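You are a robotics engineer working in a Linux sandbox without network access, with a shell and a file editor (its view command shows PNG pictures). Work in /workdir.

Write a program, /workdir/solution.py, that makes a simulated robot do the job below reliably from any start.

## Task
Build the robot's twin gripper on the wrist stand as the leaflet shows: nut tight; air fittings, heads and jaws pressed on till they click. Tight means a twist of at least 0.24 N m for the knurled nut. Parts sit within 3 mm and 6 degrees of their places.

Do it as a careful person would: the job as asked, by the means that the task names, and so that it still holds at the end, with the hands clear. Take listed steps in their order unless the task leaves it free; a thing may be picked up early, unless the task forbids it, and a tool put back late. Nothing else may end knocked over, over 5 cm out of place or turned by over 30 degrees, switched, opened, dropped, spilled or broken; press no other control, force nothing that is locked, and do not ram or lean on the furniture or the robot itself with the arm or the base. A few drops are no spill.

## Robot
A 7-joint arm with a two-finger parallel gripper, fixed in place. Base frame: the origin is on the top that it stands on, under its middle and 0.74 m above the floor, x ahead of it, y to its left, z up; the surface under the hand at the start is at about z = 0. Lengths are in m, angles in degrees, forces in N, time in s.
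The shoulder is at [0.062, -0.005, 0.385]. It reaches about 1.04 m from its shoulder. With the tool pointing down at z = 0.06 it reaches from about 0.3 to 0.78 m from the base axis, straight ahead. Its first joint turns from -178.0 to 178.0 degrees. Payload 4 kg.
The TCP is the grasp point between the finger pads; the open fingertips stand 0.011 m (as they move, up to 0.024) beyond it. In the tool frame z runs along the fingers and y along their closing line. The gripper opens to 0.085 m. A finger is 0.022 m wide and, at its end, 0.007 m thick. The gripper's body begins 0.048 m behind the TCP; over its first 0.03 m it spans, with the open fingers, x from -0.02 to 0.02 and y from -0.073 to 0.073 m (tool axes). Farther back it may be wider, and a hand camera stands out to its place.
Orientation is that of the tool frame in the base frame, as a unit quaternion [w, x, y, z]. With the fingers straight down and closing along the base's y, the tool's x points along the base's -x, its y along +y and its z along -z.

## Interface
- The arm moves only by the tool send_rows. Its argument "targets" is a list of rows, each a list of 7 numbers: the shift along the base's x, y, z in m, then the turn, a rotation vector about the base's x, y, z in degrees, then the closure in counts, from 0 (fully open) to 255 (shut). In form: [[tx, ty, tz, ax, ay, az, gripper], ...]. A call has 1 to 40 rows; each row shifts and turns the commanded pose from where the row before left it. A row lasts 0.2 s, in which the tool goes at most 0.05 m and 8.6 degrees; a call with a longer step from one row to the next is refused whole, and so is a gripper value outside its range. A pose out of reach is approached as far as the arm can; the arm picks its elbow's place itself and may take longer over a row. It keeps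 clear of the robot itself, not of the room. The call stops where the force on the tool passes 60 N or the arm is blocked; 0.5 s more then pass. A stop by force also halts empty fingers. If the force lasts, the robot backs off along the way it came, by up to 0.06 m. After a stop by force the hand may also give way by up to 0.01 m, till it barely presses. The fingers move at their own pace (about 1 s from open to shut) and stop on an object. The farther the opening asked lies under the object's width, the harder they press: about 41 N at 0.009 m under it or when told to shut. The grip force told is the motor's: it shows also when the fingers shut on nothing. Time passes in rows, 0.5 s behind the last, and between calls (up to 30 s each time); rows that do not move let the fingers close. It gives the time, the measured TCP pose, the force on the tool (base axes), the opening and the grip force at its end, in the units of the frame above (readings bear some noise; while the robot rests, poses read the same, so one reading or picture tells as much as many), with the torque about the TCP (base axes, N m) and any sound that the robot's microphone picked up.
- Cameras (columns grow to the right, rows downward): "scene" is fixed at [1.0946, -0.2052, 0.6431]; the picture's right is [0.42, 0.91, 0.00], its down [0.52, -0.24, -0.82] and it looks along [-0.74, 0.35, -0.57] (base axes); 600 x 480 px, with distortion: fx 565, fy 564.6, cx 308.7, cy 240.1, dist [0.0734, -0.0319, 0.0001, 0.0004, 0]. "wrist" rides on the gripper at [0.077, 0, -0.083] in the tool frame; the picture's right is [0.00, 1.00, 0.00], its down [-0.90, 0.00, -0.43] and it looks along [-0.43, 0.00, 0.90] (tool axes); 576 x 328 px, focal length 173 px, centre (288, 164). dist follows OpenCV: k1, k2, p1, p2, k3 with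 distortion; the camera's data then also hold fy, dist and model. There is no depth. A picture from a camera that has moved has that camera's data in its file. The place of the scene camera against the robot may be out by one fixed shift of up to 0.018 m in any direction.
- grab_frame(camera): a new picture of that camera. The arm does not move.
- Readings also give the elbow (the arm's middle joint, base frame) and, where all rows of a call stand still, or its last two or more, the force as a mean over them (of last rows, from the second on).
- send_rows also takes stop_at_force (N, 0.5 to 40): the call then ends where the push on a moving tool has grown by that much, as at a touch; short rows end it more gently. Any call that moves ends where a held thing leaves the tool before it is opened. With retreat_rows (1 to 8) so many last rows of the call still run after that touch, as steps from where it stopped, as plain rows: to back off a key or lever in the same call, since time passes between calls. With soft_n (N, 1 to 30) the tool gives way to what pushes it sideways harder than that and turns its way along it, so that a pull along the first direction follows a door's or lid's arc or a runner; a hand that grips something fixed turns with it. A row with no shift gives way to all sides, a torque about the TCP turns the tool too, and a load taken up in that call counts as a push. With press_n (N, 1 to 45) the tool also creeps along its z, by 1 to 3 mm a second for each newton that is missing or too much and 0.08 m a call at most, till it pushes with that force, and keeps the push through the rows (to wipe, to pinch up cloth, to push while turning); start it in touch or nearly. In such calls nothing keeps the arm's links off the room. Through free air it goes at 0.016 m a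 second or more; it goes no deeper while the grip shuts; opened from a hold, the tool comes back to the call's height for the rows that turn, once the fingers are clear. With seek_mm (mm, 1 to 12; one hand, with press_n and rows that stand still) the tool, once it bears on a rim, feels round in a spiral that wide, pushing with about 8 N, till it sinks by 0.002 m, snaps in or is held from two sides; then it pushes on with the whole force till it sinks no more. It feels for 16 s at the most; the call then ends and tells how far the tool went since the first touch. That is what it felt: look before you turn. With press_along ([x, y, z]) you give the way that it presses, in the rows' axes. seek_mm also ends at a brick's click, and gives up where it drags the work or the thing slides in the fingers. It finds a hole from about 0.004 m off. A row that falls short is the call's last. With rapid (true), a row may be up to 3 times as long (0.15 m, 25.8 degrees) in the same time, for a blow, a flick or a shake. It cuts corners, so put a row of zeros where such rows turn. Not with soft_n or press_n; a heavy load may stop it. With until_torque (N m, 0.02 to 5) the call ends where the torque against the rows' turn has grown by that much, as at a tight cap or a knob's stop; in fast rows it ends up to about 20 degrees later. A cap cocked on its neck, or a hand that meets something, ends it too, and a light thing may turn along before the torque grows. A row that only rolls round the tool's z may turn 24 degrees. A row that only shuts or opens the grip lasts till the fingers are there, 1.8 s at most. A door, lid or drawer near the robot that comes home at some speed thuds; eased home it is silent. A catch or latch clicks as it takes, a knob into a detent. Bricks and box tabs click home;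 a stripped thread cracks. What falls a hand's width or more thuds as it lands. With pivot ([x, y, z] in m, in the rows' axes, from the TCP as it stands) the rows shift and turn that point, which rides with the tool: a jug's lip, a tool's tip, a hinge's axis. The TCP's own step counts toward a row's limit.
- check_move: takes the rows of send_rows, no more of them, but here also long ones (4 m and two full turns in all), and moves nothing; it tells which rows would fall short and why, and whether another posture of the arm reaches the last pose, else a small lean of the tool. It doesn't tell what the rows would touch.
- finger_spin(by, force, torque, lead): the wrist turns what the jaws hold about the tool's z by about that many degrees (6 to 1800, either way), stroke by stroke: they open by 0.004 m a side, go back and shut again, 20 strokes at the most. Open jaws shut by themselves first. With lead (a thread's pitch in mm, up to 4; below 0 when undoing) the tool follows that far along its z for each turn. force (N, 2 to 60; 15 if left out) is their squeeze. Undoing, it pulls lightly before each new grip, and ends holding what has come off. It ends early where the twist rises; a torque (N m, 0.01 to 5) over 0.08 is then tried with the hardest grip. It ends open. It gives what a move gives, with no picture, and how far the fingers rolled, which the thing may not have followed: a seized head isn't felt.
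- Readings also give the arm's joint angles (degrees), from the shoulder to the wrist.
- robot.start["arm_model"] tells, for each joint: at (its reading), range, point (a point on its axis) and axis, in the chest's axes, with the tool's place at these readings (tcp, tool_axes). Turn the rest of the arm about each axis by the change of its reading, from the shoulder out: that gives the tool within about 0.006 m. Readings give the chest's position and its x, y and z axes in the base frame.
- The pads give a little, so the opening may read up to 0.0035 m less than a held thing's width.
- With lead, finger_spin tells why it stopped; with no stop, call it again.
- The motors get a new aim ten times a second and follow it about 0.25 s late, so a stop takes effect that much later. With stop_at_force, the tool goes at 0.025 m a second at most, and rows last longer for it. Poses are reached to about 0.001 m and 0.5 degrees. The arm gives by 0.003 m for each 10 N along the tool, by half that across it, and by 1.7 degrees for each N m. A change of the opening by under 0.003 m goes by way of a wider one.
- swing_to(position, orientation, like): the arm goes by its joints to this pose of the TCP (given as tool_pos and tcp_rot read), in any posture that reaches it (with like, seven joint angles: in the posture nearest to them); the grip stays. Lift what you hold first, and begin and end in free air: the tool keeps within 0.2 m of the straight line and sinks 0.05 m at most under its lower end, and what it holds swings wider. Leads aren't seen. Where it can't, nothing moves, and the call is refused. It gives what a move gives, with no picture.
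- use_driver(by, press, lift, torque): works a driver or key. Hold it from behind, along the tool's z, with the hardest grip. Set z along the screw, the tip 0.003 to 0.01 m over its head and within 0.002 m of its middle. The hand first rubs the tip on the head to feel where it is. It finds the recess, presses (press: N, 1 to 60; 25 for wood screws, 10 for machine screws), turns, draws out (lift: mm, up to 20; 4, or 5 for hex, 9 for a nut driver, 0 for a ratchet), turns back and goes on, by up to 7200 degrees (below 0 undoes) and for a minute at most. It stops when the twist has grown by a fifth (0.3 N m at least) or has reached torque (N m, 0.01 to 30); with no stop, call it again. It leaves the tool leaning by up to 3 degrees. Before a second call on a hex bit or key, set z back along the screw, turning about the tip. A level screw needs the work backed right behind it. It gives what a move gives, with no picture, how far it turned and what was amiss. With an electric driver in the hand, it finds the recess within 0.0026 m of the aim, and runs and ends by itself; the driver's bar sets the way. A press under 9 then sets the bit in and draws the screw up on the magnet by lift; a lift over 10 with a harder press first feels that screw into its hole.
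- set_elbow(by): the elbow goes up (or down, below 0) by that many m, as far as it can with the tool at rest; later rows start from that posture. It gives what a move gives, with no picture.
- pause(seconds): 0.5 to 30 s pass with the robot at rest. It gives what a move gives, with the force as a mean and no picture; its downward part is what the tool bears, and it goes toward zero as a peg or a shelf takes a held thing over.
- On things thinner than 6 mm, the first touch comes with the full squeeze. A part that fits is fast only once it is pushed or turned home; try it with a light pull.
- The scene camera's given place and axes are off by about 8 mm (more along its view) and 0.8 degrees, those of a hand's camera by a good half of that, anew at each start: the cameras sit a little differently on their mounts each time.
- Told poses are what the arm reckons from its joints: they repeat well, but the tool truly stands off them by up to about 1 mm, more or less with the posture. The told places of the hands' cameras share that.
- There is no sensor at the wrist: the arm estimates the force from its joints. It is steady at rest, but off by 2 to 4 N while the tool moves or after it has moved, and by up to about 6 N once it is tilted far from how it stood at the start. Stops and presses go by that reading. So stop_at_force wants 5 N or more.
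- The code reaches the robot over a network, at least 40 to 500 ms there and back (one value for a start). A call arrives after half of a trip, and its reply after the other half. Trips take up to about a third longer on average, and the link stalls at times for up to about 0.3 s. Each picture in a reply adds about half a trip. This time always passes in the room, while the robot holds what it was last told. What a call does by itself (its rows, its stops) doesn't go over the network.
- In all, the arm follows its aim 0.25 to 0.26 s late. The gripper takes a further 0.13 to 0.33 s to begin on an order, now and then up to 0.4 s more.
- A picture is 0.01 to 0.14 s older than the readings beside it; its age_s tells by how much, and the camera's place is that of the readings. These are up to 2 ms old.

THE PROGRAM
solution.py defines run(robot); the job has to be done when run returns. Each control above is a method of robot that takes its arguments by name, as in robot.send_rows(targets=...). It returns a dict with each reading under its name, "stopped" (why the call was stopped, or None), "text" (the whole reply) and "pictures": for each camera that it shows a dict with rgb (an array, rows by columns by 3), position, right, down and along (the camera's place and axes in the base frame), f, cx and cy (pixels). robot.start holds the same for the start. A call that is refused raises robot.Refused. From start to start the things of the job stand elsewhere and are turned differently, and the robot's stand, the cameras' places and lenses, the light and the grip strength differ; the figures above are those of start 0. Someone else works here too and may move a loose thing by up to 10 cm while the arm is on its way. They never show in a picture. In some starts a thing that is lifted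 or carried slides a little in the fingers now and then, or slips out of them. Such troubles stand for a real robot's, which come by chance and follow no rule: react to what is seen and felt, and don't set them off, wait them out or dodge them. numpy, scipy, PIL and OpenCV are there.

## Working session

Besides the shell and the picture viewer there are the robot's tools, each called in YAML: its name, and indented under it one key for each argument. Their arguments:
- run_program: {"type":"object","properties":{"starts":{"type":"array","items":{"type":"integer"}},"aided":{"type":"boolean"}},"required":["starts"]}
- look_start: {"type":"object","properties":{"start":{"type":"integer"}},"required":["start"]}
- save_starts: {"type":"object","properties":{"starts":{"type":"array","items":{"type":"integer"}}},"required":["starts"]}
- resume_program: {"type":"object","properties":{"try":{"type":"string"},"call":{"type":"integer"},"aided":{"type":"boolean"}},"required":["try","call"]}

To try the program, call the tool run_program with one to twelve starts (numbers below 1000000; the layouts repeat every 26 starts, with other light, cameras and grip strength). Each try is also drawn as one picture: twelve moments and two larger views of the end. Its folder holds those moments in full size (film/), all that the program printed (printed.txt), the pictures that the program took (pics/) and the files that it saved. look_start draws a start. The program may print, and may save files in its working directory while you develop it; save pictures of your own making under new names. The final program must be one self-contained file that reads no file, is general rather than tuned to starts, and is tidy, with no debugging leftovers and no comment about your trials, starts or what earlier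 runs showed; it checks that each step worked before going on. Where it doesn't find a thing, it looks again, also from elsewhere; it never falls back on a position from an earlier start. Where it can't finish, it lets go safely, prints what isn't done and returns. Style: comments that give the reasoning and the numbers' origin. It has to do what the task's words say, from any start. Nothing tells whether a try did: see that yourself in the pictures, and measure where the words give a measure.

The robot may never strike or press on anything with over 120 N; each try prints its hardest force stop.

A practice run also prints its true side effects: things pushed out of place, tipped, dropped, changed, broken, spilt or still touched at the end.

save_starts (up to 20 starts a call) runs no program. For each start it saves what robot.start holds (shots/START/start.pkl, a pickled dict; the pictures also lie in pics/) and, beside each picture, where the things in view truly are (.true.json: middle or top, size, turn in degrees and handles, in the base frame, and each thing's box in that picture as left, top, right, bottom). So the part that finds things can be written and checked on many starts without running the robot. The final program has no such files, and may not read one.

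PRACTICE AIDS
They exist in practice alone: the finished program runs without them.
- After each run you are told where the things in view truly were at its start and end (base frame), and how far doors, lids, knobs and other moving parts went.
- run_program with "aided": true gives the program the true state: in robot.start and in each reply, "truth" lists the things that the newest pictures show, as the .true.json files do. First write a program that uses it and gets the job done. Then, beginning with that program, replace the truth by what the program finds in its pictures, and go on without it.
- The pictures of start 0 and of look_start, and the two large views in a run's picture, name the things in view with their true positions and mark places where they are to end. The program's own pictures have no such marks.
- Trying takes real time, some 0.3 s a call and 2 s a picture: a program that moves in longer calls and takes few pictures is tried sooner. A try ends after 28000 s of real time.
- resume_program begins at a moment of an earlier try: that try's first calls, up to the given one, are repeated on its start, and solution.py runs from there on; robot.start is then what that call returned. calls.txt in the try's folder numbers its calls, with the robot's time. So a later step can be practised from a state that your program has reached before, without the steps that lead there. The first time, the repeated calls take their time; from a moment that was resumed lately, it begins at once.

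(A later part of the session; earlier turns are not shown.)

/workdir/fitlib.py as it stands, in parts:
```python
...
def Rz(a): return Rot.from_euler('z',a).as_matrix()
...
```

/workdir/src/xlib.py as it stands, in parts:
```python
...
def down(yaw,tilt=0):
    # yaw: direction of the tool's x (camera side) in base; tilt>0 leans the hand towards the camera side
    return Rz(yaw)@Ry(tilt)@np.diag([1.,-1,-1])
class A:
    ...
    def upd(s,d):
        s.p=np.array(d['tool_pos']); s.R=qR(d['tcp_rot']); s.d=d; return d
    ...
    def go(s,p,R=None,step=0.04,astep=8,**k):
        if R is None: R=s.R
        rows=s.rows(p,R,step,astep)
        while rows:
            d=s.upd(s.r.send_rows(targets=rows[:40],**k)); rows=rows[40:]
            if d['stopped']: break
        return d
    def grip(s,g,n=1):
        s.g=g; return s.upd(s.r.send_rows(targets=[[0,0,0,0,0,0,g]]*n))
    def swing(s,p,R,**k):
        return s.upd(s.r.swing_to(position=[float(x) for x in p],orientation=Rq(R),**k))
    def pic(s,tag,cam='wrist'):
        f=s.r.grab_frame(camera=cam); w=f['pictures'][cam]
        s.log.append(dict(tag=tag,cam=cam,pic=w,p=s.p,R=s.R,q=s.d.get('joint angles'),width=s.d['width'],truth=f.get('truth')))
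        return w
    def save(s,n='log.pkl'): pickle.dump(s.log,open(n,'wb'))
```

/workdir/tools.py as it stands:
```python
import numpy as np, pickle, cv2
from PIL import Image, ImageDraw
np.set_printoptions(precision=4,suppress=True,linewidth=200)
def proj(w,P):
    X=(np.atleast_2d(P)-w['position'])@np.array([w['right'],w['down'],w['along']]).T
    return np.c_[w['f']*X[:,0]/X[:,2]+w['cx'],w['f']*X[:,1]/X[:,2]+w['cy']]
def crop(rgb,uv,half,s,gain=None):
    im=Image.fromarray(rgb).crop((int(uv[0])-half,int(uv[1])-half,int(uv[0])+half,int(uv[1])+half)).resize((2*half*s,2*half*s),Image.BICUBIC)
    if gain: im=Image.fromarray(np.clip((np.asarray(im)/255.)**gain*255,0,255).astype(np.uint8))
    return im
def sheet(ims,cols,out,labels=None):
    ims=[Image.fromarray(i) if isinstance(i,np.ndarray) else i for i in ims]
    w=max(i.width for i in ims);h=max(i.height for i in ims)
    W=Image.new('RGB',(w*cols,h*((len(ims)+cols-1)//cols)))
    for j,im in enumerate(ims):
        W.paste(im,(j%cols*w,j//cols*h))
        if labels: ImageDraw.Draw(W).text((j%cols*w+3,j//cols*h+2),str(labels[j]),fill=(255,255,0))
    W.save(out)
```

View /workdir/v/a.png

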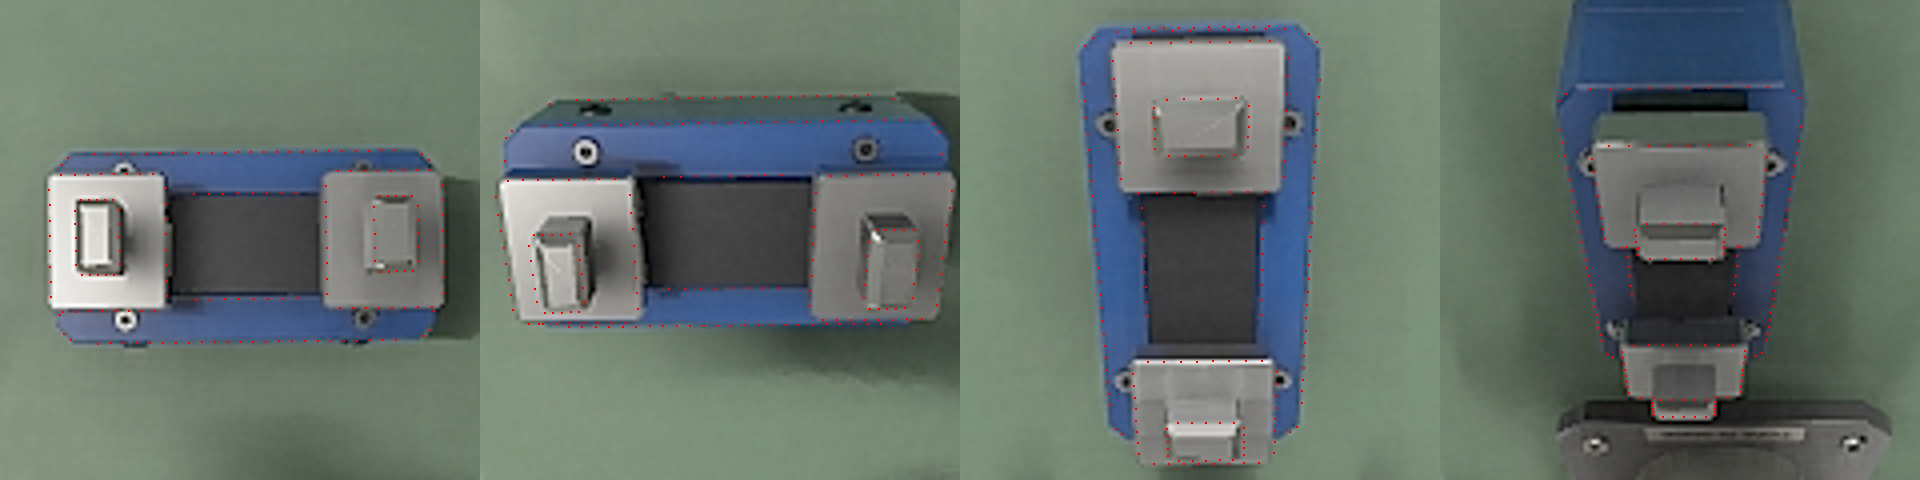

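View /workdir/v/b.png

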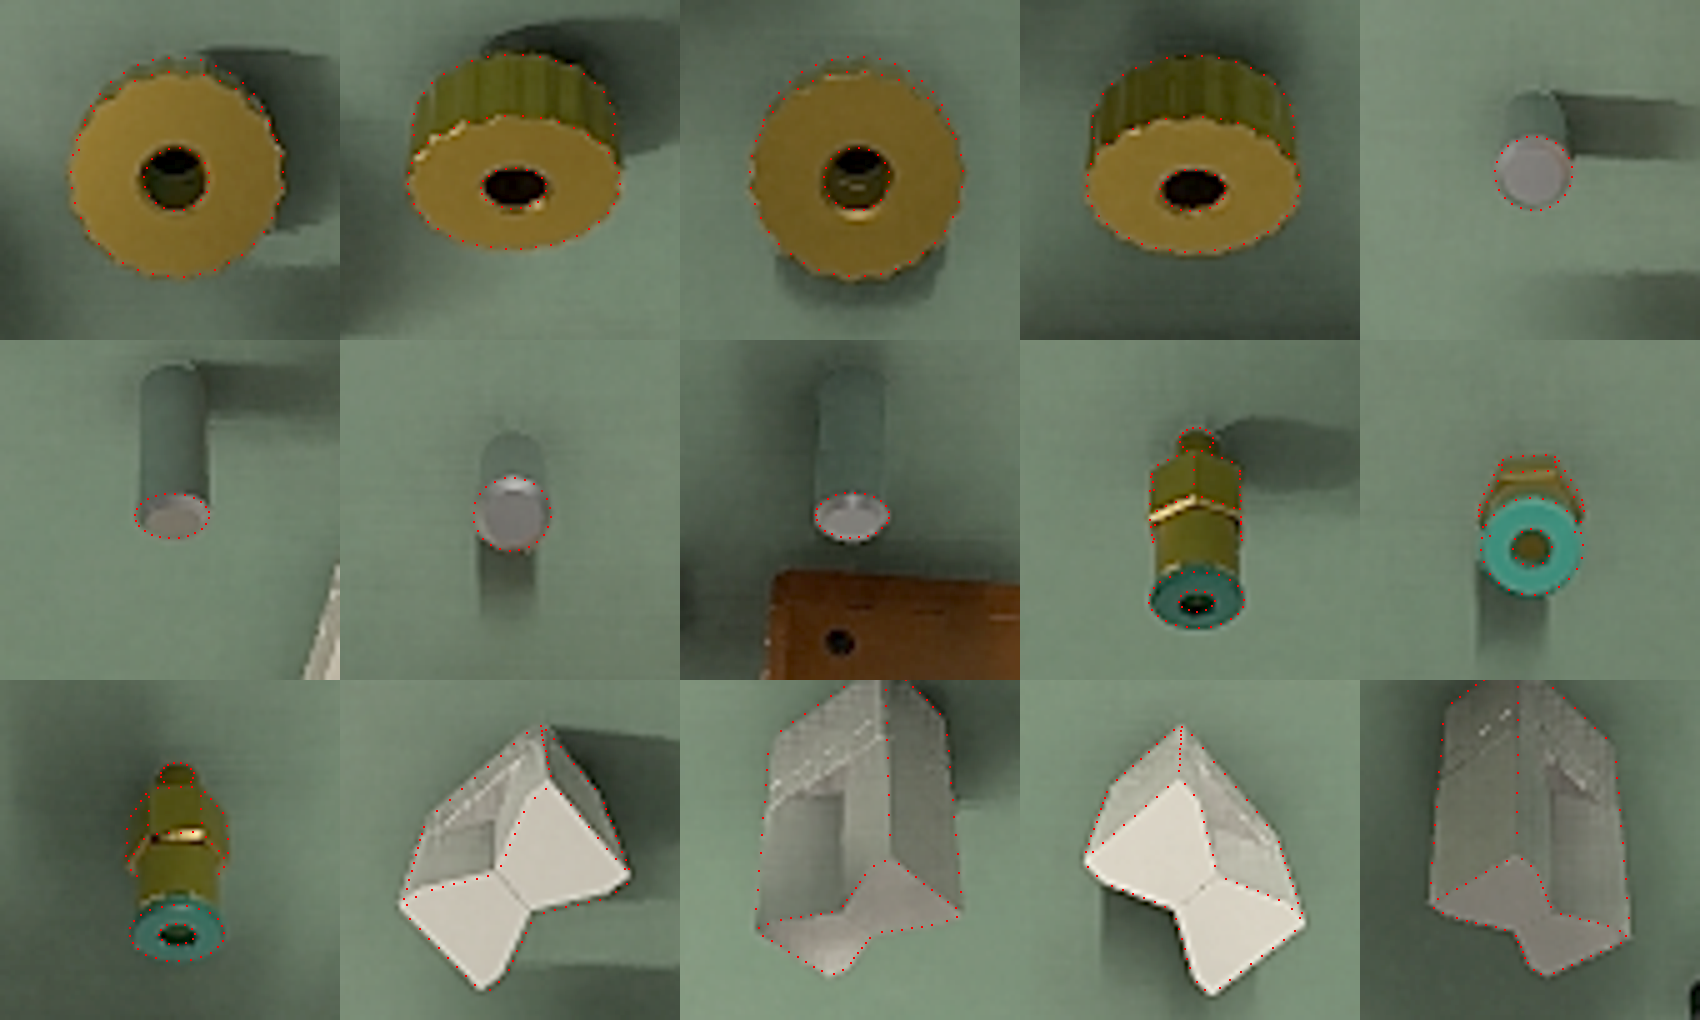

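```bash
cd /workdir
cat > src/x1.py <<'EOF'
def tipz(w): return 0.011+np.sqrt(0.0571**2-(w/2-0.0049)**2)-0.0435
def cnt(w): return int(np.clip(round(255*(1-w/0.085)),0,255))
def run(robot):
    a=A(robot)
    T={}
    for t in robot.start['truth']: T.setdefault(t['name'],[]).append(t)
    S=np.array([0.3502,0.2451,0])
    def rep(tag,d,name=None):
        extra=[l for l in d['text'].split('\n') if not l.split(':')[0] in ('t','tool_pos','tcp_rot','wrist_force','wrist_torque','width','finger_force','joint angles','elbow','chest position','chest axes',"joints allow a turn about the tool's z of")]
        print(f"  {tag}: t={d['t']} p={d['tool_pos']} F={d['wrist_force']} T={d['wrist_torque']} w={d['width']} ff={d['finger_force']}",extra,[k for k in d if k not in ('stopped','text','t','tool_pos','tcp_rot','wrist_force','wrist_torque','width','finger_force','joint angles','elbow','chest position','chest axes','truth','pictures',"joints allow a turn about the tool's z of")])
    def tr(name):
        w=a.pic(name); l=a.log[-1]['truth']
        c=[t for t in l if t['name']==name]
        if c:
            t=min(c,key=lambda t:np.linalg.norm(np.array(t['centre'])-a.p)); print('  truth',t['centre'],t['yaw'],t['tilt'],t['foot_top_z']); return t
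    def job(name,t,w,ztip,yaw,tilt,dest,yaw2,press,entry):
        print(name)
        R=down(yaw,tilt); c=np.array([*t['centre'][:2],0])
        p=c+[0,0,ztip+0.011*abs(np.sin(np.radians(tilt)))]-R[:,2]*(tipz(w)-(0.005 if tilt else 0))
        a.g=cnt(w+0.02)
        a.go([a.p[0],a.p[1],0.22]); a.swing([p[0],p[1],0.22],R); a.go(p+[0,0,0.05],R); a.go(p,R,step=0.02); 
        rep('grip',a.grip(255)); 
        off=a.R.T@(c-a.p); Rg=a.R.copy()
        a.go(p+[0,0,0.01],R,step=.005); tr(name)
        rep('lift',a.go([p[0],p[1],0.22],R)); tr(name)
        R2=Rz(yaw2-yaw)@R; p2=S+dest-R2@off
        a.swing([p2[0],p2[1],0.22],R2); a.go(p2+[0,0,entry+0.004],R2); a.go(p2+[0,0,entry+0.004],R2); rep('above',a.upd(robot.pause(seconds=0.5))); tr(name); print('  want',p2)
        rep('down',a.go(p2-[0,0,0.004],R2,step=0.003,stop_at_force=8)); tr(name)
        if press:
            rep('press',a.upd(robot.send_rows(targets=[[0,0,0,0,0,0,255]]*10,press_n=press,press_along=[0,0,-1]))); tr(name)
        if name=='knurled nut':
            for i in range(3):
                d=a.upd(robot.finger_spin(by=1800,force=15,torque=0.3,lead=1.5)); rep('spin',d); tr(name)
                if 'no stop' not in d['text']: break
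        rep('open',a.grip(cnt(w+0.01))); a.go(a.p+[0,0,0.06],step=0.02); tr(name); a.pic('s','scene')
    job('thick dowel',T['thick dowel'][0],0.016,0.020,211,25,[-0.031,0,0.044],180,0,0.016)
    job('thin dowel',T['thin dowel'][0],0.012,0.020,180,0,[0.031,0,0.044],180,0,0.016)
    job('carrier bar',T['carrier bar'][0],0.044,0.002,283,0,[0,0,0.06],360,0,0.036)
    job('thick washer',T['thick washer'][0],0.03,0.002,180,0,[0,0,0.072],180,0,0.024)
    job('knurled nut',T['knurled nut'][0],0.035,0.009,270,0,[0,0,0.082],180,0,0.014)
    job('air fitting',T['air fitting'][0],0.015,0.022,180,0,[0.113,0,0.061],180,25,0.011)
    job('blue gripper head',T['blue gripper head'][0],0.042,0.016,271,0,[-0.069,0,0.072],270,25,0.009)
    job('white vee jaw',T['white vee jaw'][1],0.028,0.022,221,0,[-0.069,-0.028,0.117],270,25,0.01)
    a.save()
EOF
cat src/xlib.py src/x1.py > solution.py
```

```text
(no output)
```

run_program:
  starts: [13]
  aided: true

```text
start 13: the program ran to its end; ended at 323 s after 168 calls; force stops 0; side effects: none; picture: runs/007_start13/film.png
truly, at the start (base frame, m): thick dowel middle [0.764, 0.425, 0.016], turned 141.0 degrees; thin dowel middle [0.476, 0.285, 0.016], turned 13.0 degrees; carrier bar middle [0.04, 0.377, 0.011], turned -77.0 degrees; thick washer middle [0.468, 0.129, 0.005], turned -7.0 degrees; knurled nut middle [0.305, 0.354, 0.011], turned 165.0 degrees; air fitting middle [0.603, 0.213, 0.019], turned -56.0 degrees; air fitting middle [0.65, 0.439, 0.019], turned -3.0 degrees; blue gripper head middle [0.366, 0.071, 0.028], turned -179.0 degrees; black vee jaw middle [0.133, 0.19, 0.022], turned 31.0 degrees; black vee jaw middle [0.165, 0.393, 0.022], turned 140.0 degrees; orange gripper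 head middle [0.455, 0.371, 0.028], turned 82.0 degrees; white vee jaw middle [0.749, 0.136, 0.022], turned -136.0 degrees; white vee jaw middle [0.527, 0.034, 0.022], turned -49.0 degrees; dowel holder middle [0.62, 0.35, 0.008], turned 0.0 degrees; leaflet middle [0.358, 0.542, 0.133], turned 2.0 degrees
truly, at the end (base frame, m): thick dowel middle [0.319, 0.245, 0.063], turned 110.0 degrees; thin dowel middle [0.478, 0.3, 0.006], turned -2.0 degrees; carrier bar middle [0.35, 0.245, 0.071], turned 0.0 degrees; thick washer middle [0.35, 0.245, 0.077], turned -7.0 degrees; knurled nut middle [0.35, 0.245, 0.098], turned 127.0 degrees; air fitting middle [0.463, 0.245, 0.081], turned -56.0 degrees; air fitting middle [0.65, 0.439, 0.019], turned -3.0 degrees; blue gripper head middle [0.367, 0.063, 0.028], turned -178.0 degrees; black vee jaw middle [0.133, 0.19, 0.022], turned 31.0 degrees; black vee jaw middle [0.165, 0.393, 0.022], turned 140.0 degrees; orange gripper head middle [0.455, 0.371, 0.028], turned 82.0 degrees; white vee jaw middle [0.749, 0.136, 0.022], turned -136.0 degrees; white vee jaw middle [0.254, 0.251, 0.009], turned -167.0 degrees; leaflet middle [0.358, 0.542, 0.133], turned 2.0 degrees; dowel holder middle [0.62, 0.35, 0.008], turned 0.0 degrees
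0 [0.062, 0.099]
blue gripper head
  grip: t=273.3 p=[0.3658, 0.0716, 0.0386] F=[0.4, -0.3, 0.0] T=[-0.14, 0.08, -0.12] w=0.0422 ff=25.2 ['mean force: [0.35, 0.39, 0.55]'] ['mean force']
  truth [0.366, 0.07, 0.037] -179.0 1 [0.009, 0.065]
  lift: t=276.9 p=[0.3643, 0.0708, 0.2196] F=[-0.3, -0.3, -0.9] T=[-0.07, 0.06, 0.16] w=0.0 ff=21.1 ['stopped in row 5: the held thing left the tool; the commanded pose is now the measured one'] ['stopped in row 5']
  truth [0.367, 0.063, 0.028] -178.0 0 [0.0, 0.055]
  above: t=283.7 p=[0.2821, 0.2462, 0.124] F=[0.7, 1.0, 1.6] T=[-0.28, 0.18, 0.06] w=0.0 ff=20.6 ['mean force: [0.8, 1.03, 1.64]'] ['mean force']
  truth [0.367, 0.063, 0.028] -178.0 0 [0.0, 0.055]
  want [0.28133869 0.24580971 0.11059841]
  down: t=286.0 p=[0.2811, 0.2458, 0.1067] F=[1.2, 0.5, 0.7] T=[-0.14, 0.23, 0.06] w=0.0 ff=21.2 [] []
  truth [0.367, 0.063, 0.028] -178.0 0 [0.0, 0.055]
  press: t=289.2 p=[0.2797, 0.246, 0.1032] F=[-2.9, -0.4, 23.0] T=[-0.18, 0.38, 0.0] w=0.0 ff=20.6 ['mean force: [-2.1, -1.08, 21.91]'] ['mean force']
  truth [0.367, 0.063, 0.028] -178.0 0 [0.0, 0.055]
  open: t=292.5 p=[0.2796, 0.2465, 0.1051] F=[1.3, -0.3, 0.4] T=[-0.14, 0.14, -0.05] w=0.0517 ff=0.1 ['mean force: [1.4, -0.47, 0.48]'] ['mean force']
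  truth [0.367, 0.063, 0.028] -178.0 0 [0.0, 0.055]
white vee jaw
  grip: t=303.4 p=[0.5272, 0.0338, 0.0459] F=[0.3, -0.2, 0.7] T=[-0.12, 0.1, -0.04] w=0.0281 ff=25.9 ['mean force: [0.29, -0.25, 0.65]'] ['mean force']
  truth [0.526, 0.034, 0.032] -49.0 0 [0.01, 0.054]
  lift: t=306.7 p=[0.5262, 0.0339, 0.2205] F=[0.1, 0.3, -2.1] T=[-0.18, 0.07, 0.09] w=0.0281 ff=25.8 [] []
  truth [0.527, 0.033, 0.197] -49.0 0 [0.175, 0.219]
  above: t=312.7 p=[0.2806, 0.2177, 0.1772] F=[0.6, -0.1, 0.6] T=[0.03, 0.19, -0.03] w=0.0281 ff=26.1 ['mean force: [0.7, 0.03, 0.63]'] ['mean force']
  truth [0.281, 0.217, 0.153] 0.0 0 [0.131, 0.175]
  want [0.28136402 0.21706644 0.16290057]
  down: t=315.2 p=[0.2816, 0.2171, 0.1587] F=[-0.8, 0.6, 1.1] T=[-0.14, -0.08, 0.01] w=0.0281 ff=25.7 [] []
  truth [0.281, 0.216, 0.135] 0.0 0 [0.113, 0.157]
  press: t=318.4 p=[0.2807, 0.2166, 0.117] F=[-5.3, -4.0, 23.1] T=[-0.01, -0.25, 0.11] w=0.0281 ff=25.8 ['mean force: [-1.71, -1.02, 6.32]'] ['mean force']
  truth [0.281, 0.216, 0.093] 0.0 1 [0.071, 0.115]
  open: t=321.0 p=[0.2805, 0.2166, 0.1178] F=[-0.5, 0.1, 0.4] T=[-0.12, -0.05, 0.0] w=0.038 ff=0.1 ['mean force: [-0.44, 0.01, 0.63]'] ['mean force']
  truth [0.254, 0.251, 0.009] -167.0 90 [0.0, 0.018]
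```

```bash
cd /workdir; head -n 112 runs/007_start13/printed.txt | cut -c1-330 | sed -e "s/\['mean force: [^]]*\]'\] \['mean force'\]//"
```

```text
thick dowel
  grip: t=8.8 p=[0.7568, 0.4199, 0.0414] F=[-0.6, 0.3, 1.0] T=[-0.19, -0.02, 0.04] w=0.0156 ff=25.8 
  truth [0.764, 0.426, 0.027] 141.0 0 [0.011, 0.043]
  lift: t=12.4 p=[0.7573, 0.4208, 0.2208] F=[2.2, 0.3, 1.0] T=[-0.27, 0.34, 0.05] w=0.0156 ff=25.3 [] []
  truth [0.765, 0.425, 0.195] 141.0 0 [0.179, 0.211]
  above: t=22.7 p=[0.3103, 0.244, 0.1056] F=[0.4, -0.2, 1.1] T=[-0.16, 0.18, -0.05] w=0.0156 ff=25.8 
  truth [0.319, 0.244, 0.08] 110.0 0 [0.064, 0.096]
  want [0.31022391 0.24432096 0.0853598 ]
  down: t=25.6 p=[0.3107, 0.2449, 0.0882] F=[0.2, -0.6, 1.3] T=[-0.02, 0.19, 0.11] w=0.0156 ff=25.6 ["stopped in row 9: the force on the tool changed by as much as was asked; the commanded pose now lies on the row's line, as far along as the tool got"] ['stopped in row 9']
  truth [0.319, 0.245, 0.063] 110.0 0 [0.047, 0.079]
  open: t=27.4 p=[0.3104, 0.2439, 0.0882] F=[0.0, -0.7, 0.7] T=[-0.02, 0.09, 0.28] w=0.0262 ff=0.0 
  truth [0.319, 0.245, 0.063] 110.0 0 [0.047, 0.079]
thin dowel
  grip: t=39.2 p=[0.4757, 0.2848, 0.0447] F=[-0.8, -1.6, 0.9] T=[0.17, -0.15, 0.1] w=0.0118 ff=25.2 
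  truth [0.476, 0.285, 0.026] 13.0 2 [0.01, 0.042]
  lift: t=42.7 p=[0.4754, 0.2853, 0.2174] F=[-0.1, -0.8, -0.3] T=[0.04, -0.04, 0.06] w=0.0 ff=20.6 ['stopped in row 5: the held thing left the tool; the commanded pose is now the measured one'] ['stopped in row 5']
  truth [0.478, 0.3, 0.006] -2.0 90 [0.0, 0.012]
  above: t=48.5 p=[0.3803, 0.2443, 0.1086] F=[0.1, -1.2, 1.3] T=[0.12, 0.02, -0.04] w=0.0 ff=20.8 
  truth [0.478, 0.3, 0.006] -2.0 90 [0.0, 0.012]
  want [0.38099141 0.24463028 0.0886985 ]
  down: t=51.2 p=[0.3817, 0.2447, 0.0846] F=[-0.9, -0.3, 0.4] T=[-0.15, -0.12, 0.17] w=0.0 ff=21.1 [] []
  truth [0.478, 0.3, 0.006] -2.0 90 [0.0, 0.012]
  open: t=53.1 p=[0.3818, 0.2447, 0.0848] F=[-0.8, -0.2, 0.3] T=[-0.17, -0.13, 0.05] w=0.022 ff=0.1 
  truth [0.478, 0.3, 0.006] -2.0 90 [0.0, 0.012]
carrier bar
  grip: t=64.6 p=[0.0405, 0.3772, 0.0241] F=[-0.1, 1.0, -0.9] T=[-0.02, 0.12, 0.02] w=0.0441 ff=25.9 
  truth [0.039, 0.377, 0.019] -77.0 0 [0.009, 0.03]
  lift: t=67.8 p=[0.04, 0.3768, 0.2214] F=[-0.5, -0.8, -3.8] T=[0.09, -0.02, 0.01] w=0.0441 ff=25.8 [] []
  truth [0.04, 0.377, 0.207] -77.0 1 [0.196, 0.218]
  above: t=80.8 p=[0.3496, 0.2461, 0.1244] F=[-0.5, 1.8, -4.4] T=[-0.31, -0.12, 0.0] w=0.0441 ff=25.9 
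  truth [0.349, 0.246, 0.111] 0.0 0 [0.1, 0.121]
  want [0.35004138 0.24557197 0.08410087]
  down: t=85.1 p=[0.35, 0.2455, 0.0842] F=[1.0, -0.3, -3.4] T=[-0.17, 0.15, 0.01] w=0.0441 ff=25.4 ["stopped in row 15: the force on the tool changed by as much as was asked; the commanded pose now lies on the row's line, as far along as the tool got"] ['stopped in row 15']
  truth [0.35, 0.245, 0.071] 0.0 0 [0.06, 0.081]
  open: t=87.0 p=[0.35, 0.2456, 0.0843] F=[0.7, -0.1, -0.4] T=[-0.08, 0.11, -0.02] w=0.0536 ff=0.0 
  truth [0.35, 0.245, 0.071] 0.0 0 [0.06, 0.081]
thick washer
  grip: t=103.7 p=[0.4682, 0.1285, 0.0256] F=[0.5, 0.7, 1.2] T=[-0.22, 0.08, -0.04] w=0.03 ff=26.1 
  truth [0.468, 0.129, 0.016] -7.0 1 [0.011, 0.021]
  lift: t=107.2 p=[0.4685, 0.1291, 0.2194] F=[0.9, 0.3, -0.5] T=[-0.18, 0.09, -0.01] w=0.03 ff=25.8 [] []
  truth [0.468, 0.129, 0.199] -7.0 0 [0.194, 0.204]
  above: t=113.0 p=[0.3508, 0.2444, 0.1264] F=[-0.2, 0.4, -1.1] T=[-0.15, -0.07, 0.05] w=0.03 ff=26.2 
  truth [0.351, 0.244, 0.106] -7.0 0 [0.101, 0.111]
  want [0.350294   0.24470123 0.09760239]
  down: t=116.5 p=[0.3505, 0.2448, 0.0976] F=[0.8, 1.0, 2.1] T=[-0.3, 0.26, 0.03] w=0.03 ff=25.7 ["stopped in row 11: the force on the tool changed by as much as was asked; the commanded pose now lies on the row's line, as far along as the tool got"] ['stopped in row 11']
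  truth [0.351, 0.245, 0.077] -7.0 0 [0.072, 0.082]
  open: t=118.3 p=[0.3505, 0.2448, 0.0976] F=[1.4, 1.2, 1.4] T=[-0.37, 0.27, 0.06] w=0.0399 ff=0.0 
  truth [0.351, 0.245, 0.077] -7.0 0 [0.072, 0.082]
knurled nut
  grip: t=138.9 p=[0.305, 0.3535, 0.033] F=[1.3, 1.0, 0.1] T=[-0.2, 0.14, 0.11] w=0.0357 ff=25.9 
  truth [0.305, 0.355, 0.02] 165.0 0 [0.009, 0.031]
  lift: t=142.2 p=[0.305, 0.3534, 0.2208] F=[0.8, -1.5, -1.2] T=[0.13, 0.2, -0.04] w=0.0357 ff=25.1 [] []
  truth [0.305, 0.354, 0.199] 165.0 0 [0.187, 0.21]
  above: t=158.4 p=[0.3498, 0.2454, 0.1333] F=[-1.4, 0.1, -1.8] T=[-0.19, -0.12, -0.05] w=0.0357 ff=25.9 
  truth [0.35, 0.245, 0.111] 75.0 0 [0.1, 0.123]
  want [0.34974668 0.24514668 0.11500064]
  down: t=160.8 p=[0.3497, 0.245, 0.1241] F=[-0.6, 0.1, -0.3] T=[-0.25, -0.22, 0.03] w=0.0357 ff=25.4 ["stopped in row 6: the force on the tool changed by as much as was asked; the commanded pose now lies on the row's line, as far along as the tool got"] ['stopped in row 6']
  truth [0.35, 0.245, 0.102] 76.0 0 [0.091, 0.113]
  spin: t=229.5 p=[0.35, 0.2451, 0.1207] F=[1.6, -1.0, 0.5] T=[-0.04, 0.23, 0.04] w=0.054 ff=0.1 ['mean force: [1.42, -0.95, 0.46]', 'fingers rolled: 1030.0', 'strokes: 6'] ['mean force', 'fingers rolled', 'strokes']
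  truth [0.35, 0.245, 0.098] 127.0 0 [0.087, 0.109]
  open: t=231.2 p=[0.3501, 0.2451, 0.1207] F=[1.6, -1.1, 0.5] T=[-0.03, 0.23, 0.08] w=0.0448 ff=0.0 
  truth [0.35, 0.245, 0.098] 127.0 0 [0.087, 0.109]
air fitting
  grip: t=242.5 p=[0.6032, 0.2133, 0.0468] F=[0.0, 0.1, -1.0] T=[-0.09, 0.02, -0.06] w=0.0148 ff=26.0 
  truth [0.602, 0.213, 0.028] -56.0 1 [0.01, 0.047]
  lift: t=245.8 p=[0.6035, 0.2126, 0.2213] F=[-0.6, 0.1, -0.8] T=[-0.21, -0.04, -0.03] w=0.0148 ff=25.9 [] []
  truth [0.603, 0.212, 0.192] -56.0 1 [0.173, 0.211]
  above: t=252.0 p=[0.464, 0.246, 0.123] F=[0.1, -0.5, 0.5] T=[-0.05, 0.1, -0.06] w=0.0148 ff=25.6 
  truth [0.464, 0.246, 0.095] -56.0 1 [0.076, 0.113]
  want [0.46321044 0.24558783 0.10779885]
  down: t=254.6 p=[0.4638, 0.2455, 0.106] F=[2.1, 0.3, 4.4] T=[0.03, 0.04, -0.01] w=0.0148 ff=26.1 ['heard: snap'] ['heard']
  truth [0.463, 0.246, 0.078] -56.0 1 [0.059, 0.097]
  press: t=257.7 p=[0.4657, 0.246, 0.1015] F=[-1.4, -3.6, 25.8] T=[-0.05, 0.02, 0.06] w=0.0148 ff=25.6 
  truth [0.464, 0.246, 0.075] -56.0 5 [0.056, 0.094]
  open: t=260.7 p=[0.465, 0.2458, 0.103] F=[0.3, -1.0, -0.9] T=[0.11, -0.08, -0.07] w=0.0247 ff=0.1 
  truth [0.463, 0.245, 0.081] -56.0 0 [0.062, 0.099]
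blue gripper head
  grip: t=273.3 p=[0.3658, 0.0716, 0.0386] F=[0.4, -0.3, 0.0] T=[-0.14, 0.08, -0.12] w=0.0422 ff=25.2 
  truth [0.366, 0.07, 0.037] -179.0 1 [0.009, 0.065]
  lift: t=276.9 p=[0.3643, 0.0708, 0.2196] F=[-0.3, -0.3, -0.9] T=[-0.07, 0.06, 0.16] w=0.0 ff=21.1 ['stopped in row 5: the held thing left the tool; the commanded pose is now the measured one'] ['stopped in row 5']
  truth [0.367, 0.063, 0.028] -178.0 0 [0.0, 0.055]
  above: t=283.7 p=[0.2821, 0.2462, 0.124] F=[0.7, 1.0, 1.6] T=[-0.28, 0.18, 0.06] w=0.0 ff=20.6 
  truth [0.367, 0.063, 0.028] -178.0 0 [0.0, 0.055]
  want [0.28133869 0.24580971 0.11059841]
  down: t=286.0 p=[0.2811, 0.2458, 0.1067] F=[1.2, 0.5, 0.7] T=[-0.14, 0.23, 0.06] w=0.0 ff=21.2 [] []
  truth [0.367, 0.063, 0.028] -178.0 0 [0.0, 0.055]
  press: t=289.2 p=[0.2797, 0.246, 0.1032] F=[-2.9, -0.4, 23.0] T=[-0.18, 0.38, 0.0] w=0.0 ff=20.6 
  truth [0.367, 0.063, 0.028] -178.0 0 [0.0, 0.055]
  open: t=292.5 p=[0.2796, 0.2465, 0.1051] F=[1.3, -0.3, 0.4] T=[-0.14, 0.14, -0.05] w=0.0517 ff=0.1 
  truth [0.367, 0.063, 0.028] -178.0 0 [0.0, 0.055]
white vee jaw
  grip: t=303.4 p=[0.5272, 0.0338, 0.0459] F=[0.3, -0.2, 0.7] T=[-0.12, 0.1, -0.04] w=0.0281 ff=25.9 
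  truth [0.526, 0.034, 0.032] -49.0 0 [0.01, 0.054]
  lift: t=306.7 p=[0.5262, 0.0339, 0.2205] F=[0.1, 0.3, -2.1] T=[-0.18, 0.07, 0.09] w=0.0281 ff=25.8 [] []
  truth [0.527, 0.033, 0.197] -49.0 0 [0.175, 0.219]
  above: t=312.7 p=[0.2806, 0.2177, 0.1772] F=[0.6, -0.1, 0.6] T=[0.03, 0.19, -0.03] w=0.0281 ff=26.1 
  truth [0.281, 0.217, 0.153] 0.0 0 [0.131, 0.175]
  want [0.28136402 0.21706644 0.16290057]
  down: t=315.2 p=[0.2816, 0.2171, 0.1587] F=[-0.8, 0.6, 1.1] T=[-0.14, -0.08, 0.01] w=0.0281 ff=25.7 [] []
  truth [0.281, 0.216, 0.135] 0.0 0 [0.113, 0.157]
  press: t=318.4 p=[0.2807, 0.2166, 0.117] F=[-5.3, -4.0, 23.1] T=[-0.01, -0.25, 0.11] w=0.0281 ff=25.8 
  truth [0.281, 0.216, 0.093] 0.0 1 [0.071, 0.115]
  open: t=321.0 p=[0.2805, 0.2166, 0.1178] F=[-0.5, 0.1, 0.4] T=[-0.12, -0.05, 0.0] w=0.038 ff=0.1 
  truth [0.254, 0.251, 0.009] -167.0 90 [0.0, 0.018]
```

```bash
cd /workdir
python3 -c "
from tools import *
L=pickle.load(open('runs/007_start13/log.pkl','rb'))
L=[l for l in L if l['cam']=='wrist']
print([(i,l['tag'][:8]) for i,l in enumerate(L)])
idx=[1,2,3,11,12,13,16,17,21,22,24,27,28,30,32,38,39,8]
sheet([crop(L[i]['pic']['rgb'],(288,205),74,2,0.7) for i in idx],6,'v/a.png',idx)
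"
```

```text
[(0, 'thick do'), (1, 'thick do'), (2, 'thick do'), (3, 'thick do'), (4, 'thick do'), (5, 'thin dow'), (6, 'thin dow'), (7, 'thin dow'), (8, 'thin dow'), (9, 'thin dow'), (10, 'carrier '), (11, 'carrier '), (12, 'carrier '), (13, 'carrier '), (14, 'carrier '), (15, 'thick wa'), (16, 'thick wa'), (17, 'thick wa'), (18, 'thick wa'), (19, 'thick wa'), (20, 'knurled '), (21, 'knurled '), (22, 'knurled '), (23, 'knurled '), (24, 'knurled '), (25, 'knurled '), (26, 'air fitt'), (27, 'air fitt'), (28, 'air fitt'), (29, 'air fitt'), (30, 'air fitt'), (31, 'air fitt'), (32, 'blue gri'), (33, 'blue gri'), (34, 'blue gri'), (35, 'blue gri'), (36, 'blue gri'), (37, 'blue gri'), (38, 'white ve'), (39, 'white ve'), (40, 'white ve'), (41, 'white ve'), (42, 'white ve'), (43, 'white ve')]
```

View /workdir/v/a.png

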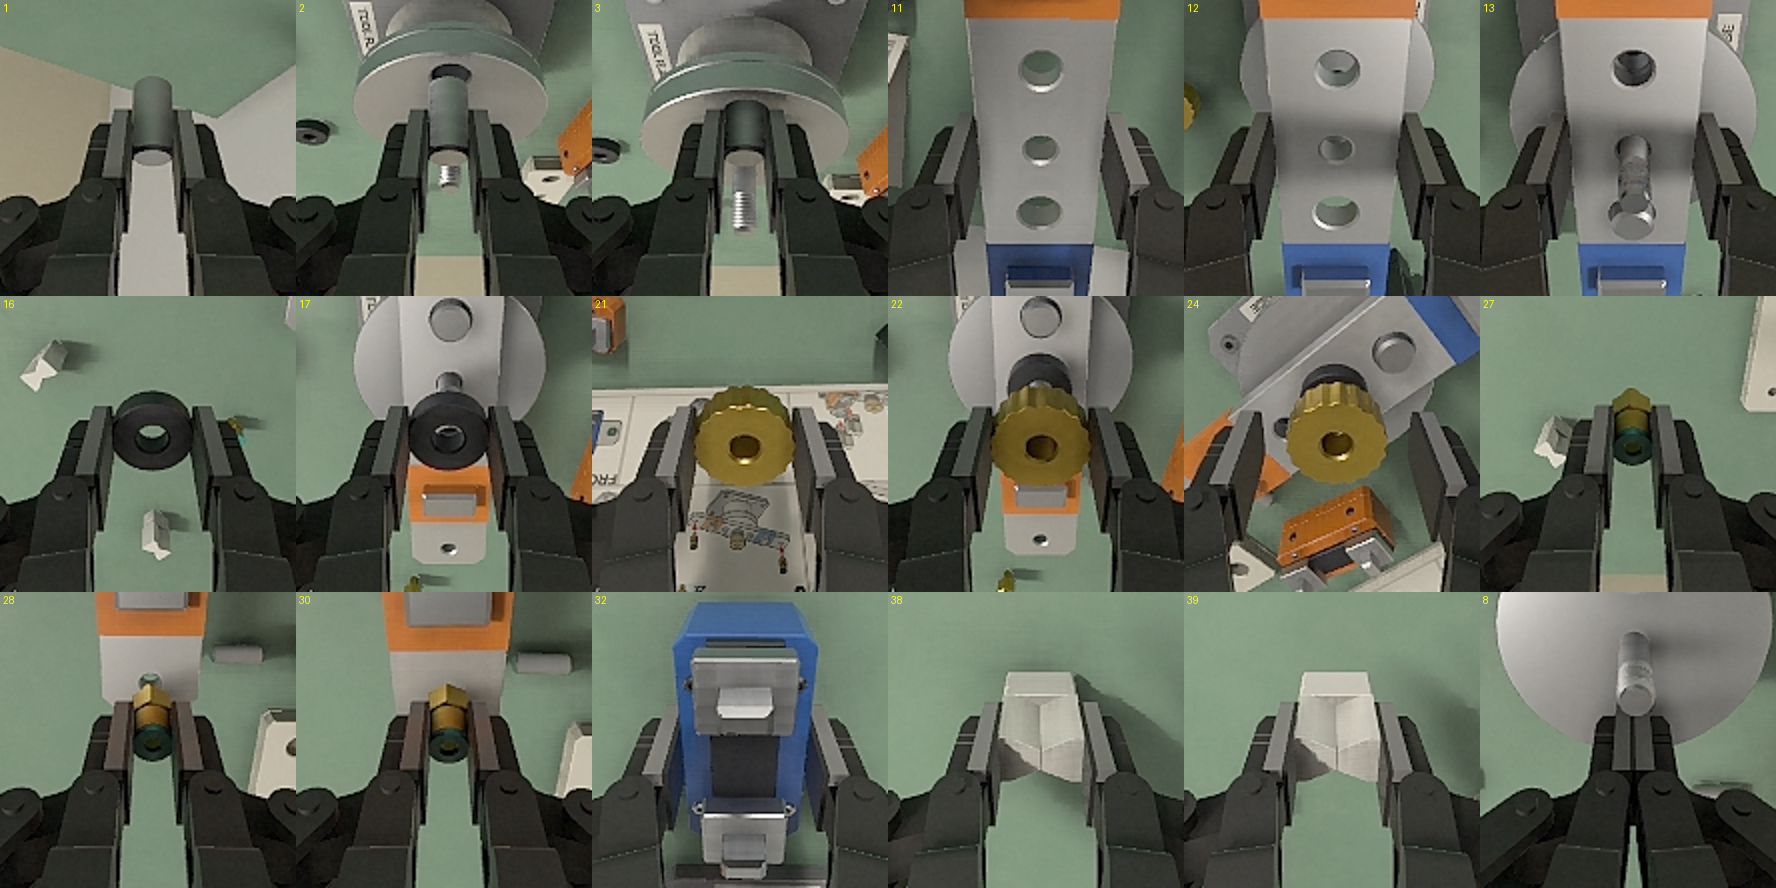

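```bash
cd /workdir; python3 - <<'EOF'
s=open('src/x1.py').read()
s=s.replace("""                if 'no stop' not in d['text']: break""","""                if i==0: print(d['text'],d['stopped'])
                if d['stopped'] or d['fingers rolled']<500: print(d['text']); break""").replace("range(3)","range(5)")
s=s.replace("print(f\"  {tag}: t={d['t']} p={d['tool_pos']} F={d['wrist_force']} T={d['wrist_torque']} w={d['width']} ff={d['finger_force']}\",extra,[k for k in d if k not in ('stopped','text','t','tool_pos','tcp_rot','wrist_force','wrist_torque','width','finger_force','joint angles','elbow','chest position','chest axes','truth','pictures',\"joints allow a turn about the tool's z of\")])",
"print(f\"  {tag}: p={d['tool_pos']} F={d['wrist_force']} w={d['width']} ff={d['finger_force']}\",[e[:60] for e in extra if 'mean' not in e])")
s=s.replace("""        a.swing([p2[0],p2[1],0.22],R2);""","""        if a.d['width']<0.005: return
        a.swing([p2[0],p2[1],0.22],R2)
        for e in OFFS.get(name,[]):
            q=p2+np.array(e)/1000
            a.go(q+[0,0,entry+0.004],R2); a.go(q+[0,0,entry+0.004],R2)
            d=a.go(q+[0,0,0.003],R2,step=0.002,stop_at_force=7); print('   off',e,'start',np.round((a.p-p2)*1000,1),d['wrist_force'],bool(d['stopped']),d.get('heard')); a.go(a.p+[0,0,entry+0.004],R2,step=0.005)
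        a.go(p2+[0,0,entry+0.004],R2);""")
s=s.replace("def run(robot):","""OFFS={'thin dowel':[(1,0,0),(0,2,0),(0,3,0)],'carrier bar':[(1,0,0),(0,2,0)],'thick washer':[(1.5,0,0),(0,2.5,0)],'knurled nut':[(1.5,0,0),(0,2.5,0)],'air fitting':[(0,3,0),(2,0,0)],'blue gripper head':[(0,3,0),(2,0,0)],'white vee jaw':[(0,3,0),(2,0,0)]}
def run(robot):""")
s=s.replace("a.go(p+[0,0,0.01],R,step=.005); tr(name)","")
s=s.replace("rep('lift',a.go([p[0],p[1],0.22],R)); tr(name)","rep('lift',a.go([p[0],p[1],0.22],R))")
s=s.replace("    a.save()","    job('orange gripper head',T['orange gripper head'][0],0.042,0.016,172,0,[0.069,0,0.072],270,25,0.009)\n    job('black vee jaw',T['black vee jaw'][1],0.028,0.022,230,0,[-0.069,0.028,0.117],270,25,0.01)\n    a.save()")
s=s.replace("    S=np","    for t in a.r.grab_frame(camera='scene')['truth']: print(t['name'],end=',')\n    T={'thick dowel':[[.764,.425]],'thin dowel':[[.476,.285]],'carrier bar':[[.040,.377]],'thick washer':[[.4682,.1285]],'knurled nut':[[.3055,.354]],'air fitting':[[.603,.213]],'blue gripper head':[[.3663,.071]],'orange gripper head':[[.455,.371]],'black vee jaw':[0,[.165,.393]],'white vee jaw':[0,[.527,.034]]}\n    S=np").replace("t['centre'][:2],0","t,0")
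open('src/x1.py','w').write(s)
EOF
cat src/xlib.py src/x1.py > solution.py
```

```text
(no output)
```

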